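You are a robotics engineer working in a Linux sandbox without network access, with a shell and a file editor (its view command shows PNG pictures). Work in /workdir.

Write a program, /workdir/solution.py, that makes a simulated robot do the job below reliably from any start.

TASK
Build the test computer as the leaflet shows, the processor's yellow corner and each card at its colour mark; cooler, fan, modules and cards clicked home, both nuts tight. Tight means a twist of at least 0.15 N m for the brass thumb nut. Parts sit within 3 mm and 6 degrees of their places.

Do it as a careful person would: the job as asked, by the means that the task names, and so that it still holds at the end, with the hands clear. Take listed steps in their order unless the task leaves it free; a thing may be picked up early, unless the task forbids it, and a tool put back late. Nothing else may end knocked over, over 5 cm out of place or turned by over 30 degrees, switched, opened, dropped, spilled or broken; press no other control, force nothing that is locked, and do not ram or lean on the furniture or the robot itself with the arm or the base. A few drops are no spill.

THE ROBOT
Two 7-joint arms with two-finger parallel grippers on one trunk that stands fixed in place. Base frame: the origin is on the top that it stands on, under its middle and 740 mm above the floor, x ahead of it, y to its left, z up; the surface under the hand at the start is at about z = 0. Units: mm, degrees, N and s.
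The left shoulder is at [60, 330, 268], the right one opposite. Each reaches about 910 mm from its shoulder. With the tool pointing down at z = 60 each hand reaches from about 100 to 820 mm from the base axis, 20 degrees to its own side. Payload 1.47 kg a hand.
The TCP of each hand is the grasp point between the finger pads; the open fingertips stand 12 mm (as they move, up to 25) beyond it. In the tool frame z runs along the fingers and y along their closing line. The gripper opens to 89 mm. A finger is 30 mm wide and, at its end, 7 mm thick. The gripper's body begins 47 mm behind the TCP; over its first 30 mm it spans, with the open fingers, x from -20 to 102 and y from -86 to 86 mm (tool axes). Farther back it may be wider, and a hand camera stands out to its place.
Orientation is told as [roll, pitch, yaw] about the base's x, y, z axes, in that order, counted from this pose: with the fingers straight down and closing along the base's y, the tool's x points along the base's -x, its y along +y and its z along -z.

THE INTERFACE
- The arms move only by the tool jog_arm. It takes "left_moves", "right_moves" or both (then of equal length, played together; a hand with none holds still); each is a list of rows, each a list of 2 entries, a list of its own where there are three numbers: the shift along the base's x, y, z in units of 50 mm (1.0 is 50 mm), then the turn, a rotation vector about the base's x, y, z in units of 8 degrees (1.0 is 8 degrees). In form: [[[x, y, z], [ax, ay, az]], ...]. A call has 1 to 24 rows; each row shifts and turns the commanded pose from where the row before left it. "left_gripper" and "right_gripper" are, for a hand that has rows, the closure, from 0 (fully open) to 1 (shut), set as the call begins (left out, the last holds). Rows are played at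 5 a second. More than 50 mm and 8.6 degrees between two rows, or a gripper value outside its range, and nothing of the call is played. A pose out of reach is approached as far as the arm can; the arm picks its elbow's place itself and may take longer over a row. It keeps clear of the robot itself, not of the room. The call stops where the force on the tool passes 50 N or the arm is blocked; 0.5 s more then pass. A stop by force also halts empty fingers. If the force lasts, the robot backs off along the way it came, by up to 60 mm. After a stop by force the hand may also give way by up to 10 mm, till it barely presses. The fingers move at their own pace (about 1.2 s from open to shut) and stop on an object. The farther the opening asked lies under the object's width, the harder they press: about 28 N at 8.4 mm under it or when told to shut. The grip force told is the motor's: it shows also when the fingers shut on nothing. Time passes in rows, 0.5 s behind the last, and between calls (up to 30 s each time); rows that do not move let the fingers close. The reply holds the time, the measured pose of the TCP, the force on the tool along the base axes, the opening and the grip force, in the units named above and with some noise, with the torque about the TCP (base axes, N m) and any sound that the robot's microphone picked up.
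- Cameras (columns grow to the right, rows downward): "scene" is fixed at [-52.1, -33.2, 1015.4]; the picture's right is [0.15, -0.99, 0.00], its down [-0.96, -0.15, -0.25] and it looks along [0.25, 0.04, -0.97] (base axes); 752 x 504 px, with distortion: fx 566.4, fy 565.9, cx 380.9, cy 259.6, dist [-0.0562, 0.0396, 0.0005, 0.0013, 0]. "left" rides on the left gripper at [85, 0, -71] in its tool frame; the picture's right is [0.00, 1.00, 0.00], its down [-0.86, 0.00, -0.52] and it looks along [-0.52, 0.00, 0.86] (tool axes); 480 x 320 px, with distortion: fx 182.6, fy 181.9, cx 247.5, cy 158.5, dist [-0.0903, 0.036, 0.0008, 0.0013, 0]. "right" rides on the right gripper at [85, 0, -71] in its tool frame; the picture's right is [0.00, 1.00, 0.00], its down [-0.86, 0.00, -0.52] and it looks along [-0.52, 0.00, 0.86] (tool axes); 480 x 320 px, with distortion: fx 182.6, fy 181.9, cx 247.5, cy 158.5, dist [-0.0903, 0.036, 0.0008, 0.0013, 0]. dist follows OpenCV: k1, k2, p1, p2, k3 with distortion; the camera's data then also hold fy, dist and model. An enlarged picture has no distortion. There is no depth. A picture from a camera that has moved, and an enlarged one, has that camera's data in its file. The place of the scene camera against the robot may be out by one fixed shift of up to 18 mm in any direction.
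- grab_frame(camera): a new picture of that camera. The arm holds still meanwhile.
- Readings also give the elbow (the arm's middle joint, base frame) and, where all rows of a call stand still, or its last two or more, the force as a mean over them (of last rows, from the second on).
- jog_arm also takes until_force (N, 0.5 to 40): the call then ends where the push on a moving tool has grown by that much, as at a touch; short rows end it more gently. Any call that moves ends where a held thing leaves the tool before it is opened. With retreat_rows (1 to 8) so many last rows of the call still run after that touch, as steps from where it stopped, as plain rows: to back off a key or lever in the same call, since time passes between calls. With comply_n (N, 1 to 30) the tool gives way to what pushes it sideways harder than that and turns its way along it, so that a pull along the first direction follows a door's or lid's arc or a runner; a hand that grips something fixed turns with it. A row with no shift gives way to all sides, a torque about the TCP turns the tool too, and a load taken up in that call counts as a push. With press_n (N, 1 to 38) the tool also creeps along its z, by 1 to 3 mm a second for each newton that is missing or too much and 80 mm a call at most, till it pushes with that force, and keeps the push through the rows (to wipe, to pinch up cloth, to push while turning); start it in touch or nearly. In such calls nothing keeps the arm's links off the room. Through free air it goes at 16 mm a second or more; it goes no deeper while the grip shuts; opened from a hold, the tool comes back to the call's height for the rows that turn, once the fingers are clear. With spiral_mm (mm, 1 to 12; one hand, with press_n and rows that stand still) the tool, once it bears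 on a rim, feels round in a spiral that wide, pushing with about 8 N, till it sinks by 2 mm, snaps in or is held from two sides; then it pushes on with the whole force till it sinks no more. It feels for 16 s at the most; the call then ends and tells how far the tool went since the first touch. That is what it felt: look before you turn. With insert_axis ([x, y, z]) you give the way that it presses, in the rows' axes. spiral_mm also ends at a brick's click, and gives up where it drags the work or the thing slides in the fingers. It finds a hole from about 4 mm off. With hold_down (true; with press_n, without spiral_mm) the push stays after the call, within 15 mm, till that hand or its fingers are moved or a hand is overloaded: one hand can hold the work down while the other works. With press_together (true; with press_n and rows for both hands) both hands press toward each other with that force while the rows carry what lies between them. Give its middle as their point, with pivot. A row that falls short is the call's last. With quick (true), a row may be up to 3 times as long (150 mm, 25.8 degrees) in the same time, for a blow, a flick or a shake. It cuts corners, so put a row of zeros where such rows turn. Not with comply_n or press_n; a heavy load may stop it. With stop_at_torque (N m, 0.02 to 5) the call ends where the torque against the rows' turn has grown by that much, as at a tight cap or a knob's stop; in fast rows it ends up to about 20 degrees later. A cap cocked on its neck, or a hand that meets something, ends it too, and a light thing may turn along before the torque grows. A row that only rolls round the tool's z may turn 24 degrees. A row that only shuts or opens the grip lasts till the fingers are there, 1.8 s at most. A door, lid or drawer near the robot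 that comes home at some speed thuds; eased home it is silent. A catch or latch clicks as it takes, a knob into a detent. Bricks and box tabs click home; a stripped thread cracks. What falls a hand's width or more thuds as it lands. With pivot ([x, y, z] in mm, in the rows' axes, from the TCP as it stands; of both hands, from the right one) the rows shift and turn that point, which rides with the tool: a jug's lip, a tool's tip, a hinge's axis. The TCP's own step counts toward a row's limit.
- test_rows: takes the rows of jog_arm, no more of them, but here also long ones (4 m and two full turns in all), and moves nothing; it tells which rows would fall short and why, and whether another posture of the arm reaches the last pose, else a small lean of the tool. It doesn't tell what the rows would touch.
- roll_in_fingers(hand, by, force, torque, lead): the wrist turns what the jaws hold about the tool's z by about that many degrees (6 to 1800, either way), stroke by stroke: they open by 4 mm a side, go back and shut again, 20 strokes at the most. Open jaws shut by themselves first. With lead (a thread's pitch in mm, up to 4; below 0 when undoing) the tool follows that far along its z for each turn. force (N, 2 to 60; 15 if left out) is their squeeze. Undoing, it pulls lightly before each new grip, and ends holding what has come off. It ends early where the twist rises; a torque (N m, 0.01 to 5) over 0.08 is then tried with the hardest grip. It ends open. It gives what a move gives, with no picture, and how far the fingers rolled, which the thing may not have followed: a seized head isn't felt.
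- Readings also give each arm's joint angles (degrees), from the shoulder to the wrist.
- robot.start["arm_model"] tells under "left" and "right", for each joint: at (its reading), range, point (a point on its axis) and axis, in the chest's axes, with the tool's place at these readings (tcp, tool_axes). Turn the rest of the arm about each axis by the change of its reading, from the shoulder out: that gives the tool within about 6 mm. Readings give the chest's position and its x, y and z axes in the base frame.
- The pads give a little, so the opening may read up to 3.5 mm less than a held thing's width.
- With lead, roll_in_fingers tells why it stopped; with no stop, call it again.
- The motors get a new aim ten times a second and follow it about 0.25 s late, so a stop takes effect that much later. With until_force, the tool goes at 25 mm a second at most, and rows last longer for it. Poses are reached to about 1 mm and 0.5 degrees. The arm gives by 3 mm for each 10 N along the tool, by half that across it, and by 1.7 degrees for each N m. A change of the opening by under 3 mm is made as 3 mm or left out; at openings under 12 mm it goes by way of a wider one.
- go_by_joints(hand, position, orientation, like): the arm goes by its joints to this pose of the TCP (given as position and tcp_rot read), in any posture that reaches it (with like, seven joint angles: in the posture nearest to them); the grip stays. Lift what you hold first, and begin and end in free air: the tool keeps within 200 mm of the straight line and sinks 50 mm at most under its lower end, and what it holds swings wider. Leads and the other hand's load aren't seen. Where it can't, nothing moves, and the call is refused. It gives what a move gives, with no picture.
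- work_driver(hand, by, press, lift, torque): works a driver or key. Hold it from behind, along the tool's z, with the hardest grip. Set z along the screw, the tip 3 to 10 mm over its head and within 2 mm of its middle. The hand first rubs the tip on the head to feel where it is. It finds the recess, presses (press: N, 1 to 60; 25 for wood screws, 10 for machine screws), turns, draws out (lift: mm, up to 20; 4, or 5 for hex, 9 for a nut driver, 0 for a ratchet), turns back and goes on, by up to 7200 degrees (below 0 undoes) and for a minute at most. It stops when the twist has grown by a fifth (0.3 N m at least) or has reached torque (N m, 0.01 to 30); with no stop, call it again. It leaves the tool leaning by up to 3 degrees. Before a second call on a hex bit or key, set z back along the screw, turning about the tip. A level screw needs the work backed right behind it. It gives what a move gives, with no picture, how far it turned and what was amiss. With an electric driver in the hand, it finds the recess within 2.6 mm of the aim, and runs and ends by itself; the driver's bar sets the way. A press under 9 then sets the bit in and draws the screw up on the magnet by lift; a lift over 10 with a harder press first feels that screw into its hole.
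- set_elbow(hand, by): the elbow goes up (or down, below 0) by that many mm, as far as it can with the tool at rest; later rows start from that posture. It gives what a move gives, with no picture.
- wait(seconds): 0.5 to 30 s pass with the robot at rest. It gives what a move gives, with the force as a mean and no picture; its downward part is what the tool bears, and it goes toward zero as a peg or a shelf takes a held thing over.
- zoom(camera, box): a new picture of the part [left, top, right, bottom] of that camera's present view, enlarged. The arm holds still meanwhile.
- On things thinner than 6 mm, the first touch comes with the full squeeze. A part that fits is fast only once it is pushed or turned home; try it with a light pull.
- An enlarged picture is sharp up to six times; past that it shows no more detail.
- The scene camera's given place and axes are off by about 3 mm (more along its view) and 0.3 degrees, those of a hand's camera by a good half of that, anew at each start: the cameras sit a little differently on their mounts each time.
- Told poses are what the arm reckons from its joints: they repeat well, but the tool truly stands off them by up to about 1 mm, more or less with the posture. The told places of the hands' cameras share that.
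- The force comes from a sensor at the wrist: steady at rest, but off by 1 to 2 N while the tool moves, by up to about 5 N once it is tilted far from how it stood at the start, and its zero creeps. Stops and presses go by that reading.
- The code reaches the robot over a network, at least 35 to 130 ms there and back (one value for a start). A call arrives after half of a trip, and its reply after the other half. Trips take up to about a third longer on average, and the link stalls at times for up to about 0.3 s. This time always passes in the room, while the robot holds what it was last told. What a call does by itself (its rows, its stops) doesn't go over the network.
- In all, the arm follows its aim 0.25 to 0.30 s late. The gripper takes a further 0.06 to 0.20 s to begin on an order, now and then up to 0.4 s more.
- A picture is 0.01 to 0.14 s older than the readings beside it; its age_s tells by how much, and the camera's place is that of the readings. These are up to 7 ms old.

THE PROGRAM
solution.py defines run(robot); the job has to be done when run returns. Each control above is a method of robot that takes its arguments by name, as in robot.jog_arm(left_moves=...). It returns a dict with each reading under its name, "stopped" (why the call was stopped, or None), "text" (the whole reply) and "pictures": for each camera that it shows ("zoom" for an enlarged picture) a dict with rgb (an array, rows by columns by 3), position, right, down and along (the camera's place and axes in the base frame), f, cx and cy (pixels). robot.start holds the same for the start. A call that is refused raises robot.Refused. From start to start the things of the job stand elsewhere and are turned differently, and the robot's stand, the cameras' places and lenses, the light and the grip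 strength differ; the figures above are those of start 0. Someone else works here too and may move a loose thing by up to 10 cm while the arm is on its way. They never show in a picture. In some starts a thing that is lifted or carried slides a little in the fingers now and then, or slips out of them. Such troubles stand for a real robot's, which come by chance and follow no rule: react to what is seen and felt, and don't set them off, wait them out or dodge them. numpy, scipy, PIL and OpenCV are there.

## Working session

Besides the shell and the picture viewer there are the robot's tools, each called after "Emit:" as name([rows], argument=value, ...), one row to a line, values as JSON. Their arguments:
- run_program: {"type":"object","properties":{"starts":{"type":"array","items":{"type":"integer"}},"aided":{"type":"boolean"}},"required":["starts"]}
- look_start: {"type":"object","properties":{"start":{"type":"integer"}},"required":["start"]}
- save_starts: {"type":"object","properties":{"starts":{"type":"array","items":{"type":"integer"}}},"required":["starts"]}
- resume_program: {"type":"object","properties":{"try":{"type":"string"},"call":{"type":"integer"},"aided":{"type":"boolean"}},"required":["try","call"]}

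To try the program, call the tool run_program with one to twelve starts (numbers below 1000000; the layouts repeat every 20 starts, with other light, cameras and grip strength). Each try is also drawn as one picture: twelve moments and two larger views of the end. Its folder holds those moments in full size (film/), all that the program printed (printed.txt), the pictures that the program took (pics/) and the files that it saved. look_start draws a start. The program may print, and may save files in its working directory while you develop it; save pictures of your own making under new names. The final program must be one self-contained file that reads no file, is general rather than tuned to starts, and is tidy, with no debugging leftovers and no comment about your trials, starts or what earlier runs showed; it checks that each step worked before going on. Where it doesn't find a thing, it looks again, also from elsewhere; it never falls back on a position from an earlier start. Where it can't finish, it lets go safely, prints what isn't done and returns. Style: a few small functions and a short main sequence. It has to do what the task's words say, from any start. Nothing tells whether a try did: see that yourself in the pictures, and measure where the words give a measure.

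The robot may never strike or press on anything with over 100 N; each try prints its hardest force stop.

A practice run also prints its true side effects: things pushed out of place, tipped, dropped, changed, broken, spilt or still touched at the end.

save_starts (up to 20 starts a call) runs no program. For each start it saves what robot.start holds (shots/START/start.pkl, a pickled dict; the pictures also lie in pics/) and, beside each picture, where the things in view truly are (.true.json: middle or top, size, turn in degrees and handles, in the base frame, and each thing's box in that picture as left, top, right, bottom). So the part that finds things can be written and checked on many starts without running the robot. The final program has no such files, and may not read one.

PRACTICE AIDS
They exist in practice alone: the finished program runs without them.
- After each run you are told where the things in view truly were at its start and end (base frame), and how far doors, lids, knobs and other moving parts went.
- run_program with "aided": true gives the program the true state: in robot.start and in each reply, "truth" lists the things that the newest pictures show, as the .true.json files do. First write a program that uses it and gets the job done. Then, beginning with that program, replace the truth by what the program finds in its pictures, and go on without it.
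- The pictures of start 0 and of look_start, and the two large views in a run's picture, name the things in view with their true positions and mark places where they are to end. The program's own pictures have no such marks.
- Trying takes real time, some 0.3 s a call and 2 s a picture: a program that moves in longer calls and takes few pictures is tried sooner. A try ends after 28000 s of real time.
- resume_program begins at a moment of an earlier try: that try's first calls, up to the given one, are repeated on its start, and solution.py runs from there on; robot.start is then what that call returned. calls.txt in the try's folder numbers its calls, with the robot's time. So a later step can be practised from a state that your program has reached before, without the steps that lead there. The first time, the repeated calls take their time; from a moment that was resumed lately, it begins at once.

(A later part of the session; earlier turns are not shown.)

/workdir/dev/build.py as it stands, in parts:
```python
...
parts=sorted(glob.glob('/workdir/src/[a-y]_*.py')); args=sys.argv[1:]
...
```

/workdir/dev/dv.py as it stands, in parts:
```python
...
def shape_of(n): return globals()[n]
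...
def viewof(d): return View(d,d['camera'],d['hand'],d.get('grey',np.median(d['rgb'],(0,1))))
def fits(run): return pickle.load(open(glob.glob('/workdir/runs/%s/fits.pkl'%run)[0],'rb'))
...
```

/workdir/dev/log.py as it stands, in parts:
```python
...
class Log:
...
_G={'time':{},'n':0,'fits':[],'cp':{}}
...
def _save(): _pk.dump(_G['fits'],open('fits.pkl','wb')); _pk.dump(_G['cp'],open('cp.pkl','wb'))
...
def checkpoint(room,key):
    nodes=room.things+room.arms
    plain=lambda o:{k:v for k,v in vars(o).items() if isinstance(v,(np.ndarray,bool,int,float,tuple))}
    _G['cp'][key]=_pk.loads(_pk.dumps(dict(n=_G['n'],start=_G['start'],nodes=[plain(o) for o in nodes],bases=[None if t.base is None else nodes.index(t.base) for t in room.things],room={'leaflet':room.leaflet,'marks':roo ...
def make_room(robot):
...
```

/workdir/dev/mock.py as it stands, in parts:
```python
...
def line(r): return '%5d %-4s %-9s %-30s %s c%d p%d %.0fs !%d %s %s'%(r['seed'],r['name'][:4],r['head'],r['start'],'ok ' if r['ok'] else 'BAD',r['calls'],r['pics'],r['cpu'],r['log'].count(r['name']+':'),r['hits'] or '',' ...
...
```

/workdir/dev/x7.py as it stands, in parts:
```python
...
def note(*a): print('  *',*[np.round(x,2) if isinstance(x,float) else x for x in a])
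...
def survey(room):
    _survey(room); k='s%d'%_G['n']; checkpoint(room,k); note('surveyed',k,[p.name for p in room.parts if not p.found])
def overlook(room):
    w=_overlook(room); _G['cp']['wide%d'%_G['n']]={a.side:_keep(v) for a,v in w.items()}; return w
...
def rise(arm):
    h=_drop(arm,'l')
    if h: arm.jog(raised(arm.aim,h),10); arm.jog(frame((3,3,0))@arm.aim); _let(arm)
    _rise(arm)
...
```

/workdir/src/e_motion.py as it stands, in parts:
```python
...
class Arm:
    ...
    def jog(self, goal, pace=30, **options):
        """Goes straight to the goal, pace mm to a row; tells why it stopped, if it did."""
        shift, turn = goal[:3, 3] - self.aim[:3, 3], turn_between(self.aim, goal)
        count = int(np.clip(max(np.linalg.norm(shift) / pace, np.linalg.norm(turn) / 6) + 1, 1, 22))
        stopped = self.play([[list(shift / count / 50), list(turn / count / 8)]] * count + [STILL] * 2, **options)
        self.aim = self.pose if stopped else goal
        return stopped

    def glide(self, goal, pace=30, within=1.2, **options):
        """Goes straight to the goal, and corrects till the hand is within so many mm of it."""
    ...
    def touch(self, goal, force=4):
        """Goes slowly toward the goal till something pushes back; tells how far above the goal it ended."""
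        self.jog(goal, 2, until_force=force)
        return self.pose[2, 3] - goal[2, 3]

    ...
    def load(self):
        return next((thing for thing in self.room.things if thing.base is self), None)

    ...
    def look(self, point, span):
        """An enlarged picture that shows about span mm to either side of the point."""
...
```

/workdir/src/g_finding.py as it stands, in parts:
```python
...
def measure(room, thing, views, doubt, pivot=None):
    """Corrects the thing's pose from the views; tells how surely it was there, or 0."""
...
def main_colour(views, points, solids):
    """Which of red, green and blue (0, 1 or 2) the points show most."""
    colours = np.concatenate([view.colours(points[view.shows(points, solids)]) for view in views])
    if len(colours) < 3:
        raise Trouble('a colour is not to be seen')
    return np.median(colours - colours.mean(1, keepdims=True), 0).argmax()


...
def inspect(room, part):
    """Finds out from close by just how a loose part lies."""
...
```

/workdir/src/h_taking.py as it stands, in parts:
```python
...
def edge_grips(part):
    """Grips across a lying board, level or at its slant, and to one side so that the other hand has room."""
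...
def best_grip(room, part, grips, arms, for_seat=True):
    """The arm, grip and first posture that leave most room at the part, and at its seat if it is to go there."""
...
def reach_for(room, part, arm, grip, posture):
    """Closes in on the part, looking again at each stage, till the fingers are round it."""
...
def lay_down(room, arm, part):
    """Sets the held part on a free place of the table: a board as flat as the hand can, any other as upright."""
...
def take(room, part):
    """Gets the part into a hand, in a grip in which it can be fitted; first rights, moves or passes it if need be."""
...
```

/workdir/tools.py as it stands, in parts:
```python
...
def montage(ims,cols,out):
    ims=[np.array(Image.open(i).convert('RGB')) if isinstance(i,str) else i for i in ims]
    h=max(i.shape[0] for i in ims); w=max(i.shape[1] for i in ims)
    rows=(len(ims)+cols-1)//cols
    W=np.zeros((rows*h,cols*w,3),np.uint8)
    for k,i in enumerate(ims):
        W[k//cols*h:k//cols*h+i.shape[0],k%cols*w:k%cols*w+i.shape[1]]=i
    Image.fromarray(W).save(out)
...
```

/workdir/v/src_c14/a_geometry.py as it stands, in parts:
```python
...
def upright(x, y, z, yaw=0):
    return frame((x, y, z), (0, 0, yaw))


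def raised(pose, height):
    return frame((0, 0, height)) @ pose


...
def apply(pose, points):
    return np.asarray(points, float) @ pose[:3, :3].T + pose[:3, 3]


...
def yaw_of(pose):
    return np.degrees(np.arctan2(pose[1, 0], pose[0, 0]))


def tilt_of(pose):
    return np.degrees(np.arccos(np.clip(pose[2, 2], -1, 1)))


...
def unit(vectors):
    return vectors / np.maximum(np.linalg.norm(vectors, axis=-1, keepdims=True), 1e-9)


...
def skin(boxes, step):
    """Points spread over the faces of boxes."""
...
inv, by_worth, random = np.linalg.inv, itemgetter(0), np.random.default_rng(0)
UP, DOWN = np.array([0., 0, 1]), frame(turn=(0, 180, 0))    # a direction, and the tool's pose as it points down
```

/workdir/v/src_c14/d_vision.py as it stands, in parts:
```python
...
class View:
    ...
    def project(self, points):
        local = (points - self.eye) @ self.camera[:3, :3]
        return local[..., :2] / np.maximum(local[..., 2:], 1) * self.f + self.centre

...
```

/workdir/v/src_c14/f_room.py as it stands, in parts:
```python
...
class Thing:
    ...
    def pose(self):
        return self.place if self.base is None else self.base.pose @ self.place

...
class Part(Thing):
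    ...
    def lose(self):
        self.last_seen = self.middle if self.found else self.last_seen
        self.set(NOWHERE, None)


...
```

```bash
cd /workdir; cat dev/build.py; cat dev/dv.py; cat dev/g3.py; cat > dev/x8.py <<'E'
def flat_trials(room, part):
    take(room, part); lay_down(room, part.base, part)
    part.last_seen = part.middle; part.lose(); survey(room); checkpoint(room,'flat')
    inspect(room, part); overlook(room)
    note('pose', part.middle, tilt_of(part.pose), [t for t in _G['truth'] if 'memory' in t['name']])
    arm, grip, posture = best_grip(room, part, edge_grips(part), room.arms)
    reach_for(room, part, arm, grip, posture)
    for pre in 0, 1, 2, 3, 4, 2, 3:
        arm.glide(raised(part.pose @ grip, 15), within=1)
        v = arm.look(part.middle, 75); measure(room, part, [v], (3, 3, 0.3, 0.2, 0.2, 3))
        tool = part.pose @ grip; tool = upright(*tool[:3, 3], yaw_of(tool @ DOWN)) @ DOWN
        arm.glide(raised(tool, 4), within=0.5); arm.touch(raised(tool, -8))
        z0 = arm.pose[2, 3]; arm.jog(raised(arm.pose, -pre)); f = arm.force
        arm.grip(0); g = arm.gap; f2 = arm.force
        arm.jog(raised(arm.aim, 20), 4)
        note('TRIAL', pre, 'z', z0, f, f2, 'gap', g, arm.gap)
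        if arm.gap > 1: arm.touch(raised(tool, -8))
        arm.grip(41)
    arm.rise()
def run(robot):
    robot=Log(robot)
    try:
        room,resumed=make_room(robot); survey(room)
        flat_trials(room, room.parts[PART])
    except Exception: _tb.print_exc()
    _save(); print('RESULT',' '*1700+'.')
E
python3 dev/build.py dev/log.py dev/x7.py dev/x8.py PART=5
```

```text
import sys,glob,pickle,base64,zlib,re
parts=sorted(glob.glob('/workdir/src/[a-y]_*.py')); args=sys.argv[1:]
text=''.join(open(p).read() for p in parts)
if not args: text=''.join(l for l in text.splitlines(True) if not l.rstrip().endswith('#DEV'))
if '--resume' in args:
    i=args.index('--resume'); run,key=args[i+1:i+3]; del args[i:i+3]
    cps=pickle.load(open('/workdir/runs/%s/cp.pkl'%run,'rb')); cp=cps[int(key) if key.isdigit() else key]
    text+='\nimport pickle,base64,zlib\nCP=pickle.loads(zlib.decompress(base64.b64decode(%r)))\n'%base64.b64encode(zlib.compress(pickle.dumps(cp))).decode()
    print('resume at call',cp['n'])
for extra in args: text+='\n\n'+(open(extra).read() if extra.endswith('.py') else extra)+'\n'
open('/workdir/solution.py','w').write(text)
print(len(text.splitlines()),'lines')
import sys,glob,pickle,time,json
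sys.path[:0]=['/workdir']
exec(''.join(open(p).read() for p in sorted(glob.glob('/workdir/src/[a-z]_*.py'))))
from tools import montage
np.set_printoptions(precision=2,suppress=True,linewidth=170)
def camof(p):
    C=frame(p['position']); C[:3,:3]=np.c_[p['right'],p['down'],p['along']]; return C
def delta(A,B):
    D=inv(A)@B; return np.r_[D[:3,3],turn_between(np.eye(4),D)]
def draw(v,items,scale=2,solids=[]):
    im=cv2.resize(v.rgb.astype(np.uint8),None,fx=scale,fy=scale,interpolation=cv2.INTER_CUBIC)
    for shape,pose in items:
        P,n,s=v.edges(shape,pose,solids)
        if not len(P): continue
        u=v.project(apply(pose,P)); m,f=v.nearest_edges(u,n,s,1.5)
        for a,mm,ff in zip(u,m,f):
            cv2.circle(im,tuple(np.round((a+.5)*scale-.5).astype(int).tolist()),1,(0,255,0) if ff and abs(mm)<.5 else (255,255,0) if ff and abs(mm)<1 else (255,0,255),-1)
    return im
def shape_of(n): return globals()[n]
def guess_of(f): return Guess(f['prior'],f['pivot'],f['doubt'])
def viewof(d): return View(d,d['camera'],d['hand'],d.get('grey',np.median(d['rgb'],(0,1))))
def fits(run): return pickle.load(open(glob.glob('/workdir/runs/%s/fits.pkl'%run)[0],'rb'))
class _R:
    class Refused(Exception): pass
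def room_at(run,key):
    CP=pickle.load(open('/workdir/runs/%s/cp.pkl'%run,'rb'))[key]
    r=_R(); r.start=CP['start']; room=Room(r); nodes=room.things+room.arms
    for o,d in zip(nodes,CP['nodes']): vars(o).update(d)
    for t,b in zip(room.things,CP['bases']): t.base=None if b is None else nodes[b]
    vars(room).update(CP['room']); return room
def data(run): return pickle.load(open('/workdir/runs/%s/data.pkl'%run,'rb'))
NAMES={'processor':'processor','cooler':'processor cooler','fan':'cooler fan','regulator':'regulator module','memory module':'memory module','card':'card','clamp bar':'clamp bar','nut':'brass thumb nut','chassis':'test computer chassis','chip holder':'chip holder','card holder':'card holder'}
EXTRA={5:[dict(name='brass thumb nut',centre=[166,-312,11],yaw=140,tilt=90)]}
def truth_of(layout):
    T={}
    for f in glob.glob('/workdir/shots/%d/pics/*.true.json'%layout):
        d=json.load(open(f)); d=d if isinstance(d,list) else d.get('things',d)
        for t in d: T[(t['name'],tuple(t['centre']))]=t
    return list(T.values())
from dv import *
ims=[]
for spec in sys.argv[1:]:
    run,names=spec.split(':'); F=fits(run+'*')
    for name in names.split(','):
      for k,f in enumerate(F):
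        if name=='rec' and 'place' in f or f['name']==name or name==str(k):
            for d in f['views']:
                v=viewof(d); im=draw(v,[(shape_of(f['name']),f['pose'])],2,f['solids'])
                cv2.putText(im,'%s %d %s %.2f t%.0f'%(run[-3:],k,f['name'],f['share'],tilt_of(f['pose'])),(3,20),0,.7,(255,255,0),2); ims.append(im)
if len(ims)>4: ims=[cv2.resize(im,None,fx=2/3,fy=2/3,interpolation=cv2.INTER_AREA) for im in ims]
montage(ims[:12],2 if len(ims)<=4 else 3,'v/a.png')
2090 lines
```

Emit:
run_program(starts=[162,163], aided=true)

```text
start 162: the program ran to its end; ended at 328 s after 174 calls; force stops 0; side effects: none; picture: runs/056_start162/film.png
truly, at the start (base frame, mm): test computer chassis middle [333.0, 66.0, 59.0], turned -179.0 degrees; processor middle [324.0, -219.0, 22.0], turned -91.0 degrees; clamp bar middle [347.0, 232.0, 23.0], turned -10.0 degrees; processor cooler middle [312.0, -102.0, 23.0], turned -22.0 degrees; cooler fan middle [323.0, -291.0, 20.0], turned -91.0 degrees; regulator module middle [390.0, -345.0, 33.0], turned -91.0 degrees; memory module middle [268.0, -243.0, 28.0], turned -91.0 degrees; memory module middle [236.0, -243.0, 28.0], turned -91.0 degrees; video card middle [371.0, 366.0, 52.0], turned -100.0 degrees; sound card middle [363.0, 322.0, 52.0], turned -100.0 degrees; modem card middle [355.0, 278.0, 52.0], turned -100.0 degrees; brass thumb nut middle [244.0, -350.0, 18.0], turned 89.0 degrees; brass thumb nut middle [300.0, -351.0, 18.0], turned 89.0 degrees; card holder middle [362.0, 300.0, 14.0], turned -100.0 degrees; chip holder middle [333.0, -279.0, 14.0], turned -91.0 degrees; computer leaflet middle [629.0, -109.0, 133.0], turned -88.0 degrees
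truly, at the end (base frame, mm): test computer chassis middle [333.0, 66.0, 59.0], turned -179.0 degrees; processor middle [324.0, -219.0, 22.0], turned -91.0 degrees; clamp bar middle [347.0, 232.0, 23.0], turned -10.0 degrees; processor cooler middle [312.0, -102.0, 23.0], turned -22.0 degrees; cooler fan middle [323.0, -291.0, 20.0], turned -91.0 degrees; regulator module middle [390.0, -345.0, 33.0], turned -91.0 degrees; memory module middle [269.0, -243.0, 28.0], turned -91.0 degrees; memory module middle [137.0, -121.0, 2.0], turned -146.0 degrees; video card middle [371.0, 366.0, 52.0], turned -100.0 degrees; sound card middle [363.0, 322.0, 52.0], turned -100.0 degrees; modem card middle [355.0, 278.0, 52.0], turned -100.0 degrees; brass thumb nut middle [244.0, -350.0, 18.0], turned 89.0 degrees; brass thumb nut middle [300.0, -351.0, 18.0], turned 89.0 degrees; chip holder middle [333.0, -279.0, 14.0], turned -91.0 degrees
og l {'gripper': 1.0} p[168.6, -100.7, 24.7] r[0.0, 0.0, 33.8] F[-0.4, 3.2, 10.3] g30.8/28  
  #170 320s jog l  p[168.4, -100.1, 40.9] r[0.0, 0.0, 33.8] F[0.2, 0.6, -0.3] g30.8/28  
  * TRIAL 3 z 24.3 [-0.3  3.6  7.8] [-0.4  3.2 10.3] gap 30.8 30.8
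  #171 322s jog l {'force': 4} p[168.4, -100.2, 24.9] r[0.0, 0.0, 33.8] F[0.0, 0.4, 0.1] g30.8/28  stopped in row 11 (left hand): the force on the tool changed by as much as was asked; the commanded pose now lies on the row's line, as far along as the tool got
  #172 324s jog l {'gripper': 0.54} p[168.4, -100.2, 24.9] r[0.0, 0.0, 33.8] F[0.0, 0.5, -0.1] g40.8/0  
  #173 326s jog l  p[168.2, -100.1, 45.3] r[0.0, 0.0, 33.8] F[0.0, 0.4, 0.3] g40.8/0  
  #174 328s jog l  p[168.2, -99.9, 168.3] r[0.1, -0.1, 34.2] F[0.1, 0.6, -0.1] g40.8/0  
RESULT                                                                                                                                                                                                                                                                                                                                                                                                                                                                                                                                                                                                                                                                                                                                                                                                                                                                                                                                                                                                                                                                                                                                                                                                                                                                                                                                                                                                                                                                                                                                                                                                                                                                                                                                                                     .

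start 163: the program ran to its end; ended at 268 s after 163 calls; force stops 0; side effects: none; picture: runs/056_start163/film.png
truly, at the start (base frame, mm): test computer chassis middle [267.0, 17.0, 59.0], turned 156.0 degrees; processor middle [333.0, -198.0, 22.0], turned -87.0 degrees; clamp bar middle [325.0, 250.0, 23.0], turned -22.0 degrees; processor cooler middle [406.0, -210.0, 35.0], turned -87.0 degrees; cooler fan middle [336.0, -270.0, 20.0], turned -87.0 degrees; regulator module middle [407.0, -320.0, 33.0], turned -87.0 degrees; memory module middle [279.0, -226.0, 28.0], turned -87.0 degrees; memory module middle [247.0, -227.0, 28.0], turned -87.0 degrees; video card middle [375.0, 377.0, 52.0], turned -112.0 degrees; sound card middle [359.0, 335.0, 52.0], turned -112.0 degrees; modem card middle [342.0, 293.0, 52.0], turned -112.0 degrees; brass thumb nut middle [363.0, -362.0, 10.0], turned -175.0 degrees; brass thumb nut middle [296.0, -333.0, 18.0], turned -97.0 degrees; computer leaflet middle [610.0, 14.0, 133.0], turned -88.0 degrees; chip holder middle [346.0, -258.0, 14.0], turned -87.0 degrees; card holder middle [353.0, 314.0, 14.0], turned -112.0 degrees
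truly, at the end (base frame, mm): test computer chassis middle [267.0, 17.0, 59.0], turned 156.0 degrees; processor middle [332.0, -198.0, 22.0], turned -87.0 degrees; clamp bar middle [325.0, 250.0, 23.0], turned -22.0 degrees; processor cooler middle [405.0, -210.0, 35.0], turned -87.0 degrees; cooler fan middle [336.0, -270.0, 20.0], turned -87.0 degrees; regulator module middle [406.0, -319.0, 33.0], turned -87.0 degrees; memory module middle [279.0, -225.0, 28.0], turned -87.0 degrees; memory module middle [133.0, -133.0, 2.0], turned -137.0 degrees; video card middle [375.0, 377.0, 52.0], turned -112.0 degrees; sound card middle [359.0, 335.0, 52.0], turned -112.0 degrees; modem card middle [342.0, 293.0, 52.0], turned -112.0 degrees; brass thumb nut middle [363.0, -362.0, 10.0], turned -175.0 degrees; brass thumb nut middle [295.0, -333.0, 18.0], turned -97.0 degrees; chip holder middle [345.0, -257.0, 14.0], turned -87.0 degrees
'gripper': 1.0} p[160.0, -107.5, 25.1] r[0.0, 0.0, 42.5] F[-2.2, 2.4, 9.4] g30.7/28  
  #159 260s jog l  p[159.7, -106.5, 41.5] r[-0.1, 0.0, 42.6] F[-0.5, 0.3, 0.1] g30.7/28  
  * TRIAL 3 z 24.4 [-1.7  1.3  6.4] [-2.2  2.4  9.4] gap 30.7 30.7
  #160 263s jog l {'force': 4} p[159.8, -107.2, 25.1] r[-0.1, 0.0, 42.6] F[-0.5, -0.2, 0.6] g30.7/28  stopped in row 10 (left hand): the force on the tool changed by as much as was asked; the commanded pose now lies on the row's line, as far along as the tool got
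  #161 264s jog l {'gripper': 0.54} p[159.8, -107.2, 25.1] r[-0.1, 0.0, 42.6] F[-0.5, 0.0, 0.4] g40.9/0  
  #162 266s jog l  p[159.7, -106.9, 45.3] r[-0.1, 0.0, 42.6] F[-0.5, 0.1, 0.4] g40.9/0  
  #163 268s jog l  p[159.3, -106.8, 168.4] r[0.2, 0.1, 42.7] F[-0.6, 0.1, 0.4] g40.9/0  
RESULT                                                                                                                                                                                                                                                                                                                                                                                                                                                                                                                                                                                                                                                                                                                                                                                                                                                                                                                                                                                                                                                                                                                                                                                                                                                                                                                                                                                                                                                                                                                                                                                                                                                                                                                                                                     .
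```

```bash
cd /workdir; export PYTHONPATH=$PYTHONPATH:dev; grep -h -E "TRIAL|\* pose|rec#.*MEMORY|\* lay|\* edge" runs/056*/printed.txt | cut -c1-420; python3 dev/g3.py 056_start162:MEMORY; python3 - <<'E'
from dv import *
ims=[]
for r in '056_start162','056_start163':
    F=[f for f in fits(r) if f['name']=='MEMORY']
    rec=[f for f in F if 'place' in f][-1]
    ims+= [cv2.resize(rec['views'][0]['rgb'],None,fx=1.5,fy=1.5,interpolation=cv2.INTER_CUBIC), cv2.resize(F[-1]['views'][0]['rgb'],None,fx=1.5,fy=1.5,interpolation=cv2.INTER_CUBIC)]
montage(ims,2,'v/a.png')
E
```

```text
  * lay [ 148.65 -128.17   32.71] tool tilt 41.03 part tilt 41.03 margin 32.32
  rec#67 MEMORY 0.57 x1 [ 146. -123.   16.] tilt 80
  rec#68 MEMORY 0.71 x2 [ 137. -115.    1.] tilt 84
  * pose [ 137.83 -115.09    3.16] 83.66 [{'name': 'memory module', 'centre': [269.0, -243.0, 28.0], 'size': [108.0, 4.0, 31.0], 'yaw': -91.0, 'tilt': 3, 'foot_top_z': [12.0, 43.0]}, {'name': 'memory module', 'centre': [135.0, -116.0, 2.0], 'size': [108.0, 4.0, 31.0], 'yaw': -146.0, 'tilt': 90, 'foot_top_z': [0.0, 4.0]}]
  * edge [-0.3  -0.28  3.14] [0.3 0.5 0.8]
  * TRIAL 0 z 24.2 [0.3 0.2 0. ] [ 0.9 -1.2  2.4] gap 31.2 31.2
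  * TRIAL 1 z 24.1 [0.8 1.  3. ] [0.4 0.8 5.2] gap 30.8 30.8
  * TRIAL 2 z 24.1 [1.3 2.8 5.3] [0.  2.  7.9] gap 30.8 30.8
  * TRIAL 3 z 23.9 [-0.4  2.8  7.1] [ 0.   2.2 10.1] gap 30.8 30.8
  * TRIAL 4 z 24.4 [ 0.1  4.3 10.3] [ 0.1  3.3 12.4] gap 30.8 30.8
  * TRIAL 2 z 24.1 [-0.2  2.7  5.3] [-0.4  1.6  6.9] gap 30.8 30.8
  * TRIAL 3 z 24.3 [-0.3  3.6  7.8] [-0.4  3.2 10.3] gap 30.8 30.8
  * lay [ 148.52 -148.38   32.85] tool tilt 41.03 part tilt 41.03 margin 33.72
  rec#61 MEMORY 0.67 x1 [ 137. -141.    4.] tilt 90
  rec#62 MEMORY 0.69 x2 [ 136. -140.    1.] tilt 85
  * pose [ 136.8  -139.78    2.92] 85.43 [{'name': 'memory module', 'centre': [279.0, -225.0, 28.0], 'size': [108.0, 4.0, 31.0], 'yaw': -87.0, 'tilt': 5, 'foot_top_z': [12.0, 43.0]}, {'name': 'memory module', 'centre': [137.0, -140.0, 2.0], 'size': [108.0, 4.0, 31.0], 'yaw': -142.0, 'tilt': 90, 'foot_top_z': [0.0, 4.0]}]
  * edge [ 0.35 -0.64 -0.78] [-0.4 -0.3  0.6]
  * TRIAL 0 z 24.3 [-0.5  0.1  0.6] [ 0.3 -1.1  2.6] gap 31.3 31.3
  * TRIAL 1 z 24.4 [-0.8  0.7  2.5] [-0.6 -0.1  4.4] gap 30.7 0.0
  * TRIAL 2 z 24.3 [-0.5  1.6  4.7] [-0.3  1.5  6. ] gap 30.7 30.7
  * TRIAL 3 z 24.2 [-0.5  0.3  5.7] [-2.2  1.8  8.4] gap 30.7 30.7
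  * TRIAL 4 z 24.3 [-1.   3.6  9. ] [-0.9  2.3 10.8] gap 30.7 30.7
  * TRIAL 2 z 24.2 [-0.5  1.9  4.9] [-1.1  1.2  6.8] gap 30.7 30.7
  * TRIAL 3 z 24.4 [-1.7  1.3  6.4] [-2.2  2.4  9.4] gap 30.7 30.7
```

View /workdir/v/a.png

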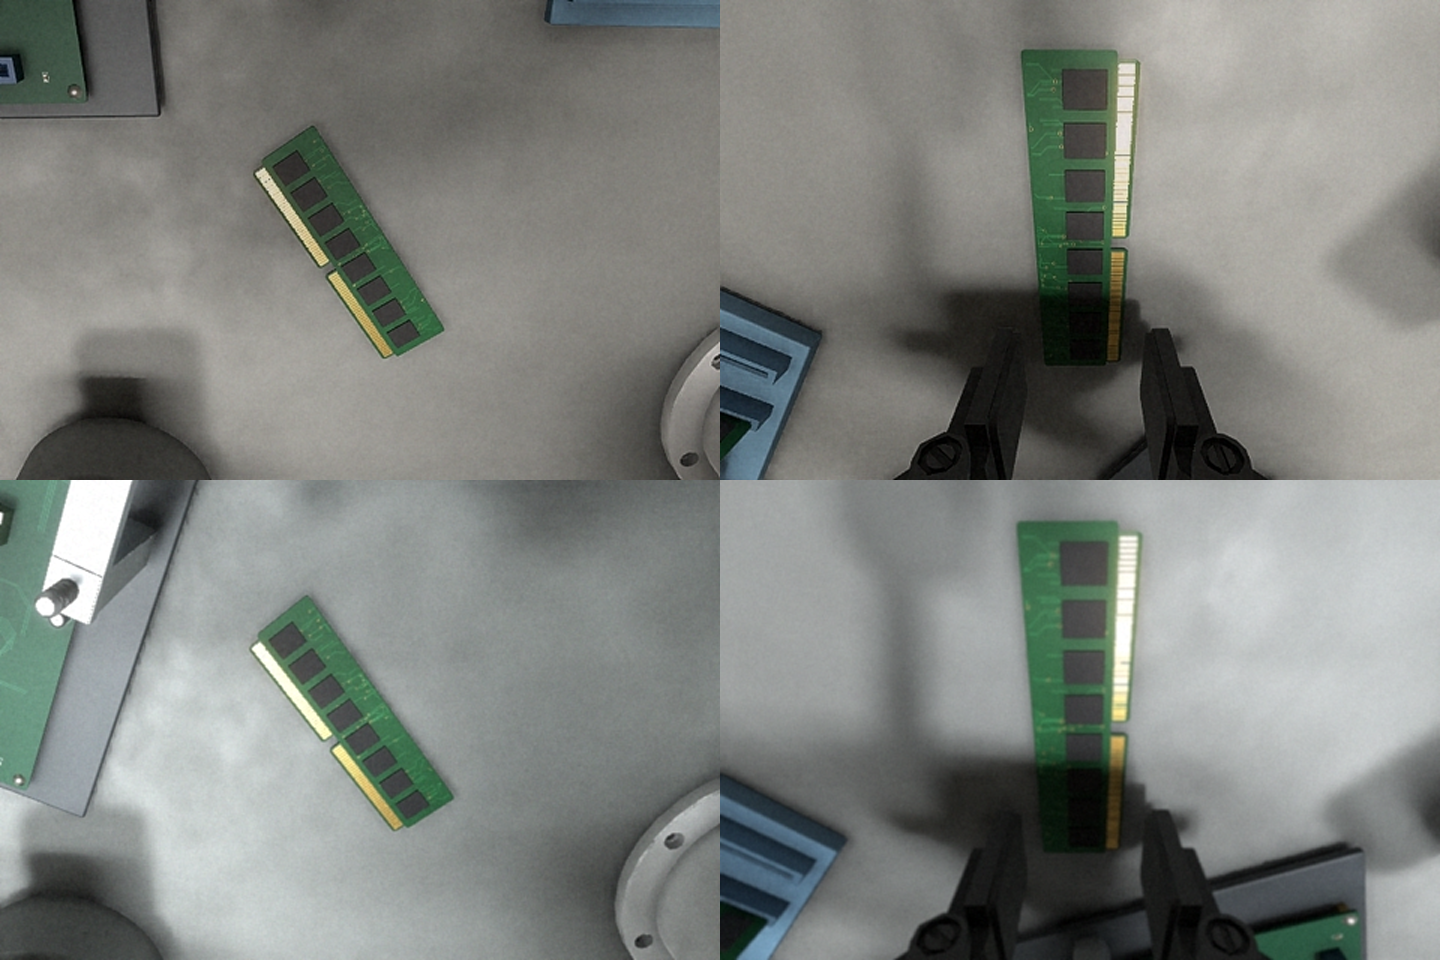

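```bash
cd /workdir; export PYTHONPATH=$PYTHONPATH:dev; cat > dev/r1.py <<'E'
from dv import *
name=sys.argv[1]; S=int(sys.argv[2]); sh=shape_of(name); half=sh.boxes[0,4]+(14 if name=='CARD' else 3); H=-sh.skin[:,2].min()+3
cands={1:[],-1:[]}
for r in sorted(glob.glob('runs/04[89]*')+glob.glob('runs/05[016]*')):
    for k,f in enumerate(pickle.load(open(r+'/fits.pkl','rb'))):
        if f['name']!=name or f['share']<.62: continue
        for d in f['views']:
            e=apply(inv(f['pose']),d['camera'][:3,3])-sh.middle; c=unit(e)[0]
            if abs(c)>.7: cands[int(np.sign(c))].append((f['share']*abs(c)*min(d['f']/np.linalg.norm(e),3.5),r,k,f['pose'],d))
ims=[]
for side in (1,-1):
    used=[]
    for w,r,k,pose,d in sorted(cands[side],key=by_worth,reverse=True):
        v=viewof(d); col=main_colour([v],apply(pose,np.mgrid[-1:2:2,-30:31:10,-14:0:4].reshape(3,-1).T),[]) if name=='CARD' else len(used)
        if col in used or len(used)>=int(sys.argv[3]): continue
        used.append(col)
        y,z=np.meshgrid(np.arange(-half,half,1/S),np.arange(8 if name=='CARD' else 3,-H,-1/S))
        P=apply(pose,np.dstack([np.full(y.shape,side*float(sys.argv[4 if side>0 else 5])),y,z]))
        im=cv2.remap(v.rgb,v.project(P).astype(np.float32),None,cv2.INTER_CUBIC).clip(0,255); im=(255*(im/255)**.7).astype(np.uint8).copy()
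        for t in range(-70,71,10):
            cv2.line(im,(int((t+half)*S),0),(int((t+half)*S),10),(255,255,0)); cv2.putText(im,str(t),(int((t+half)*S)+2,20),0,.4,(255,255,0))
            zz=int((z[0,0]-t)*S); cv2.line(im,(0,zz),(10,zz),(255,255,0)); cv2.putText(im,str(t),(12,zz+4),0,.4,(255,255,0))
        cv2.putText(im,'%+d %s %d'%(side,r[5:],k),(60,im.shape[0]-4),0,.45,(255,0,255)); ims.append(im)
print(len(cands[1]),len(cands[-1])); montage(ims,2,'v/a.png')
E
python3 dev/r1.py MEMORY 6 3 1.5 1.5; cp v/a.png v/b.png;  python3 dev/r1.py REGULATOR 8 2 0.8 0.8; cp v/a.png v/c.png; python3 dev/r1.py CARD 4 3 0.8 0.8
```

```text
68 57
154 18
13 201
```

View /workdir/v/b.png

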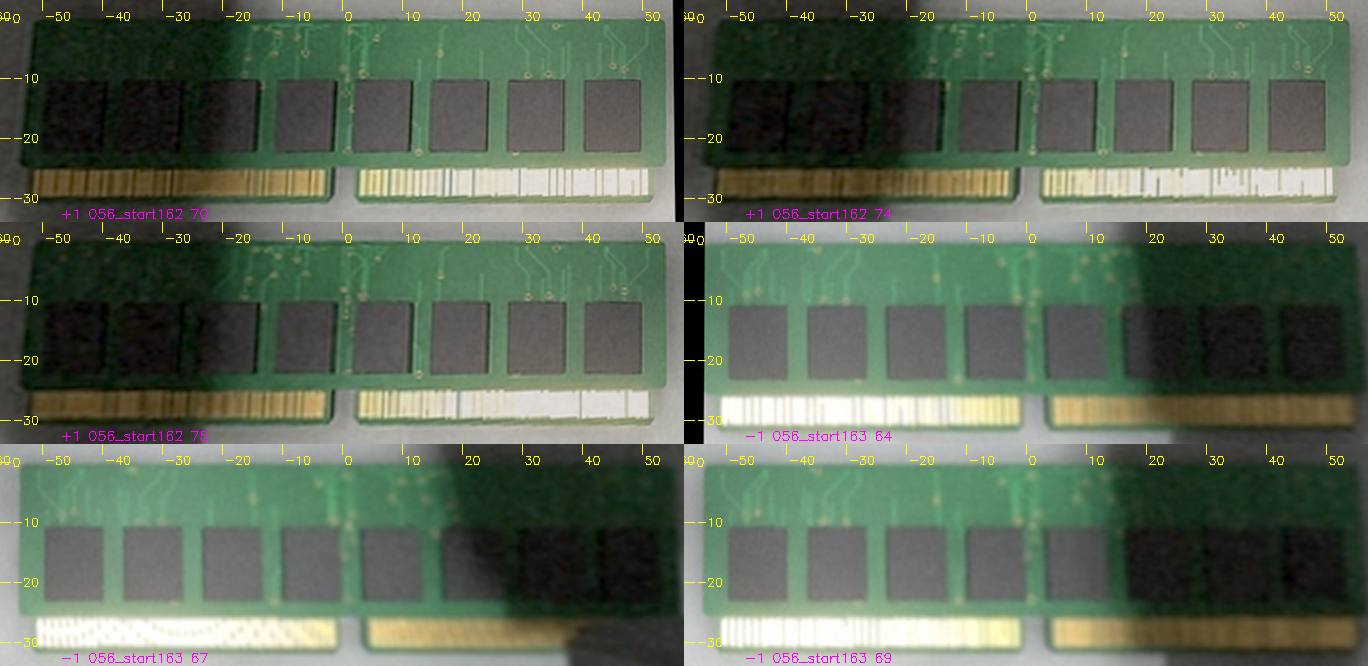

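View /workdir/v/c.png

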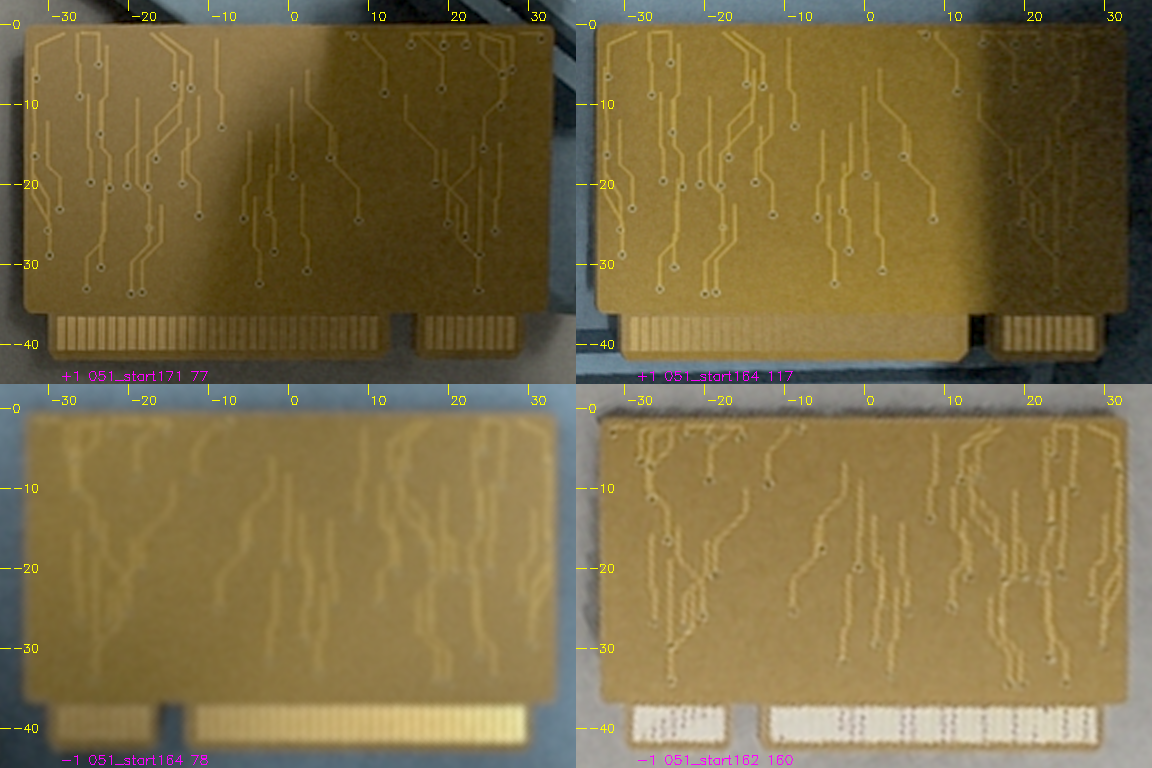

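View /workdir/v/a.png

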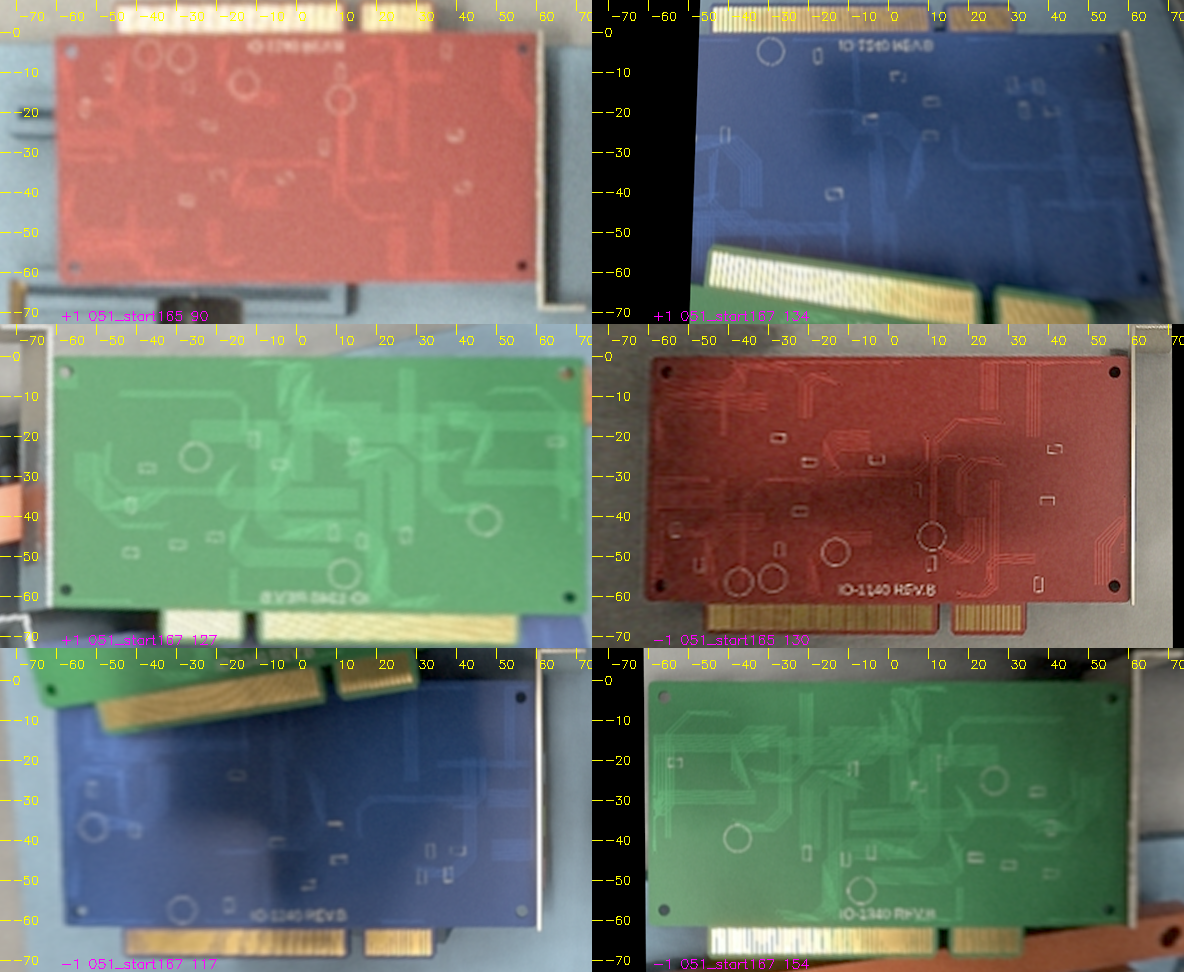

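```bash
cd /workdir; export PYTHONPATH=$PYTHONPATH:dev; cp -r src v/src_c15a; cat > dev/r2.py <<'E'
from dv import *
name=sys.argv[1]; side=int(sys.argv[2]); sh=shape_of(name); ims=[]
for r in sorted(glob.glob('runs/04[3-9]*')+glob.glob('runs/05[016]*')):
  try: F=pickle.load(open(r+'/fits.pkl','rb'))
  except Exception: continue
  for k,f in enumerate(F):
    if f['name']==name and f['share']>.55 and 'doubt' in f and abs(f['doubt'][1]-.009)<1e-6:
        d=f['views'][0]; e=apply(inv(f['pose']),d['camera'][:3,3])-sh.middle
        if unit(e)[0]*side>.5: ims.append((unit(e)[0]*side*f['share'],r,k,d,f['pose']))
print(len(ims)); out=[]
for w,r,k,d,pose in sorted(ims,key=by_worth,reverse=True)[:int(sys.argv[3])]:
    v=viewof(d); S=7 if name=='REGULATOR' else 4; half=sh.boxes[0,4]+(14 if name=='CARD' else 5); H=-sh.skin[:,2].min()+3
    y,z=np.meshgrid(np.arange(-half,half,1/S),np.arange(8,-H,-1/S)); P=apply(pose,np.dstack([np.full(y.shape,side*float(sys.argv[4])),y,z]))
    im=cv2.remap(v.rgb,v.project(P).astype(np.float32),None,cv2.INTER_CUBIC).clip(0,255); im=(255*(im/255)**.7).astype(np.uint8).copy()
    for t in range(-70,71,10):
        cv2.line(im,(int((t+half)*S),0),(int((t+half)*S),10),(255,255,0)); cv2.putText(im,str(t),(int((t+half)*S)+2,20),0,.4,(255,255,0))
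        zz=int((z[0,0]-t)*S); cv2.line(im,(0,zz),(10,zz),(255,255,0)); cv2.putText(im,str(t),(12,zz+4),0,.4,(255,255,0))
    out.append(im); print(r,k,unit(apply(inv(pose),v.eye)-sh.middle))
if out: montage(out,2,sys.argv[5])
E
python3 dev/r2.py REGULATOR -1 4 5 v/b.png; python3 dev/r2.py CARD 1 6 2 v/c.png
```

```text
9
runs/046_start73 63 [-0.72 -0.01  0.69]
runs/051_start171 81 [-0.72 -0.13  0.68]
runs/050_start144 70 [-0.71  0.13  0.69]
runs/050_start140 105 [-0.7  -0.12  0.7 ]
40
runs/049_start137 101 [0.7  0.11 0.7 ]
runs/046_start72 118 [0.7  0.11 0.7 ]
runs/047_start72 3 [0.71 0.11 0.7 ]
runs/046_start72 112 [0.71 0.11 0.7 ]
runs/046_start72 122 [0.71 0.1  0.7 ]
runs/046_start71 82 [ 0.7  -0.02  0.71]
```

```bash
cd /workdir; python3 -c "
import cv2,numpy as np
a,b=cv2.imread('v/b.png'),cv2.imread('v/c.png'); w=max(a.shape[1],b.shape[1])
p=lambda i:np.pad(i,((0,0),(0,w-i.shape[1]),(0,0)))
cv2.imwrite('v/a.png',np.r_[p(a[:a.shape[0]//2]),p(b)])"
```

```text
(no output)
```

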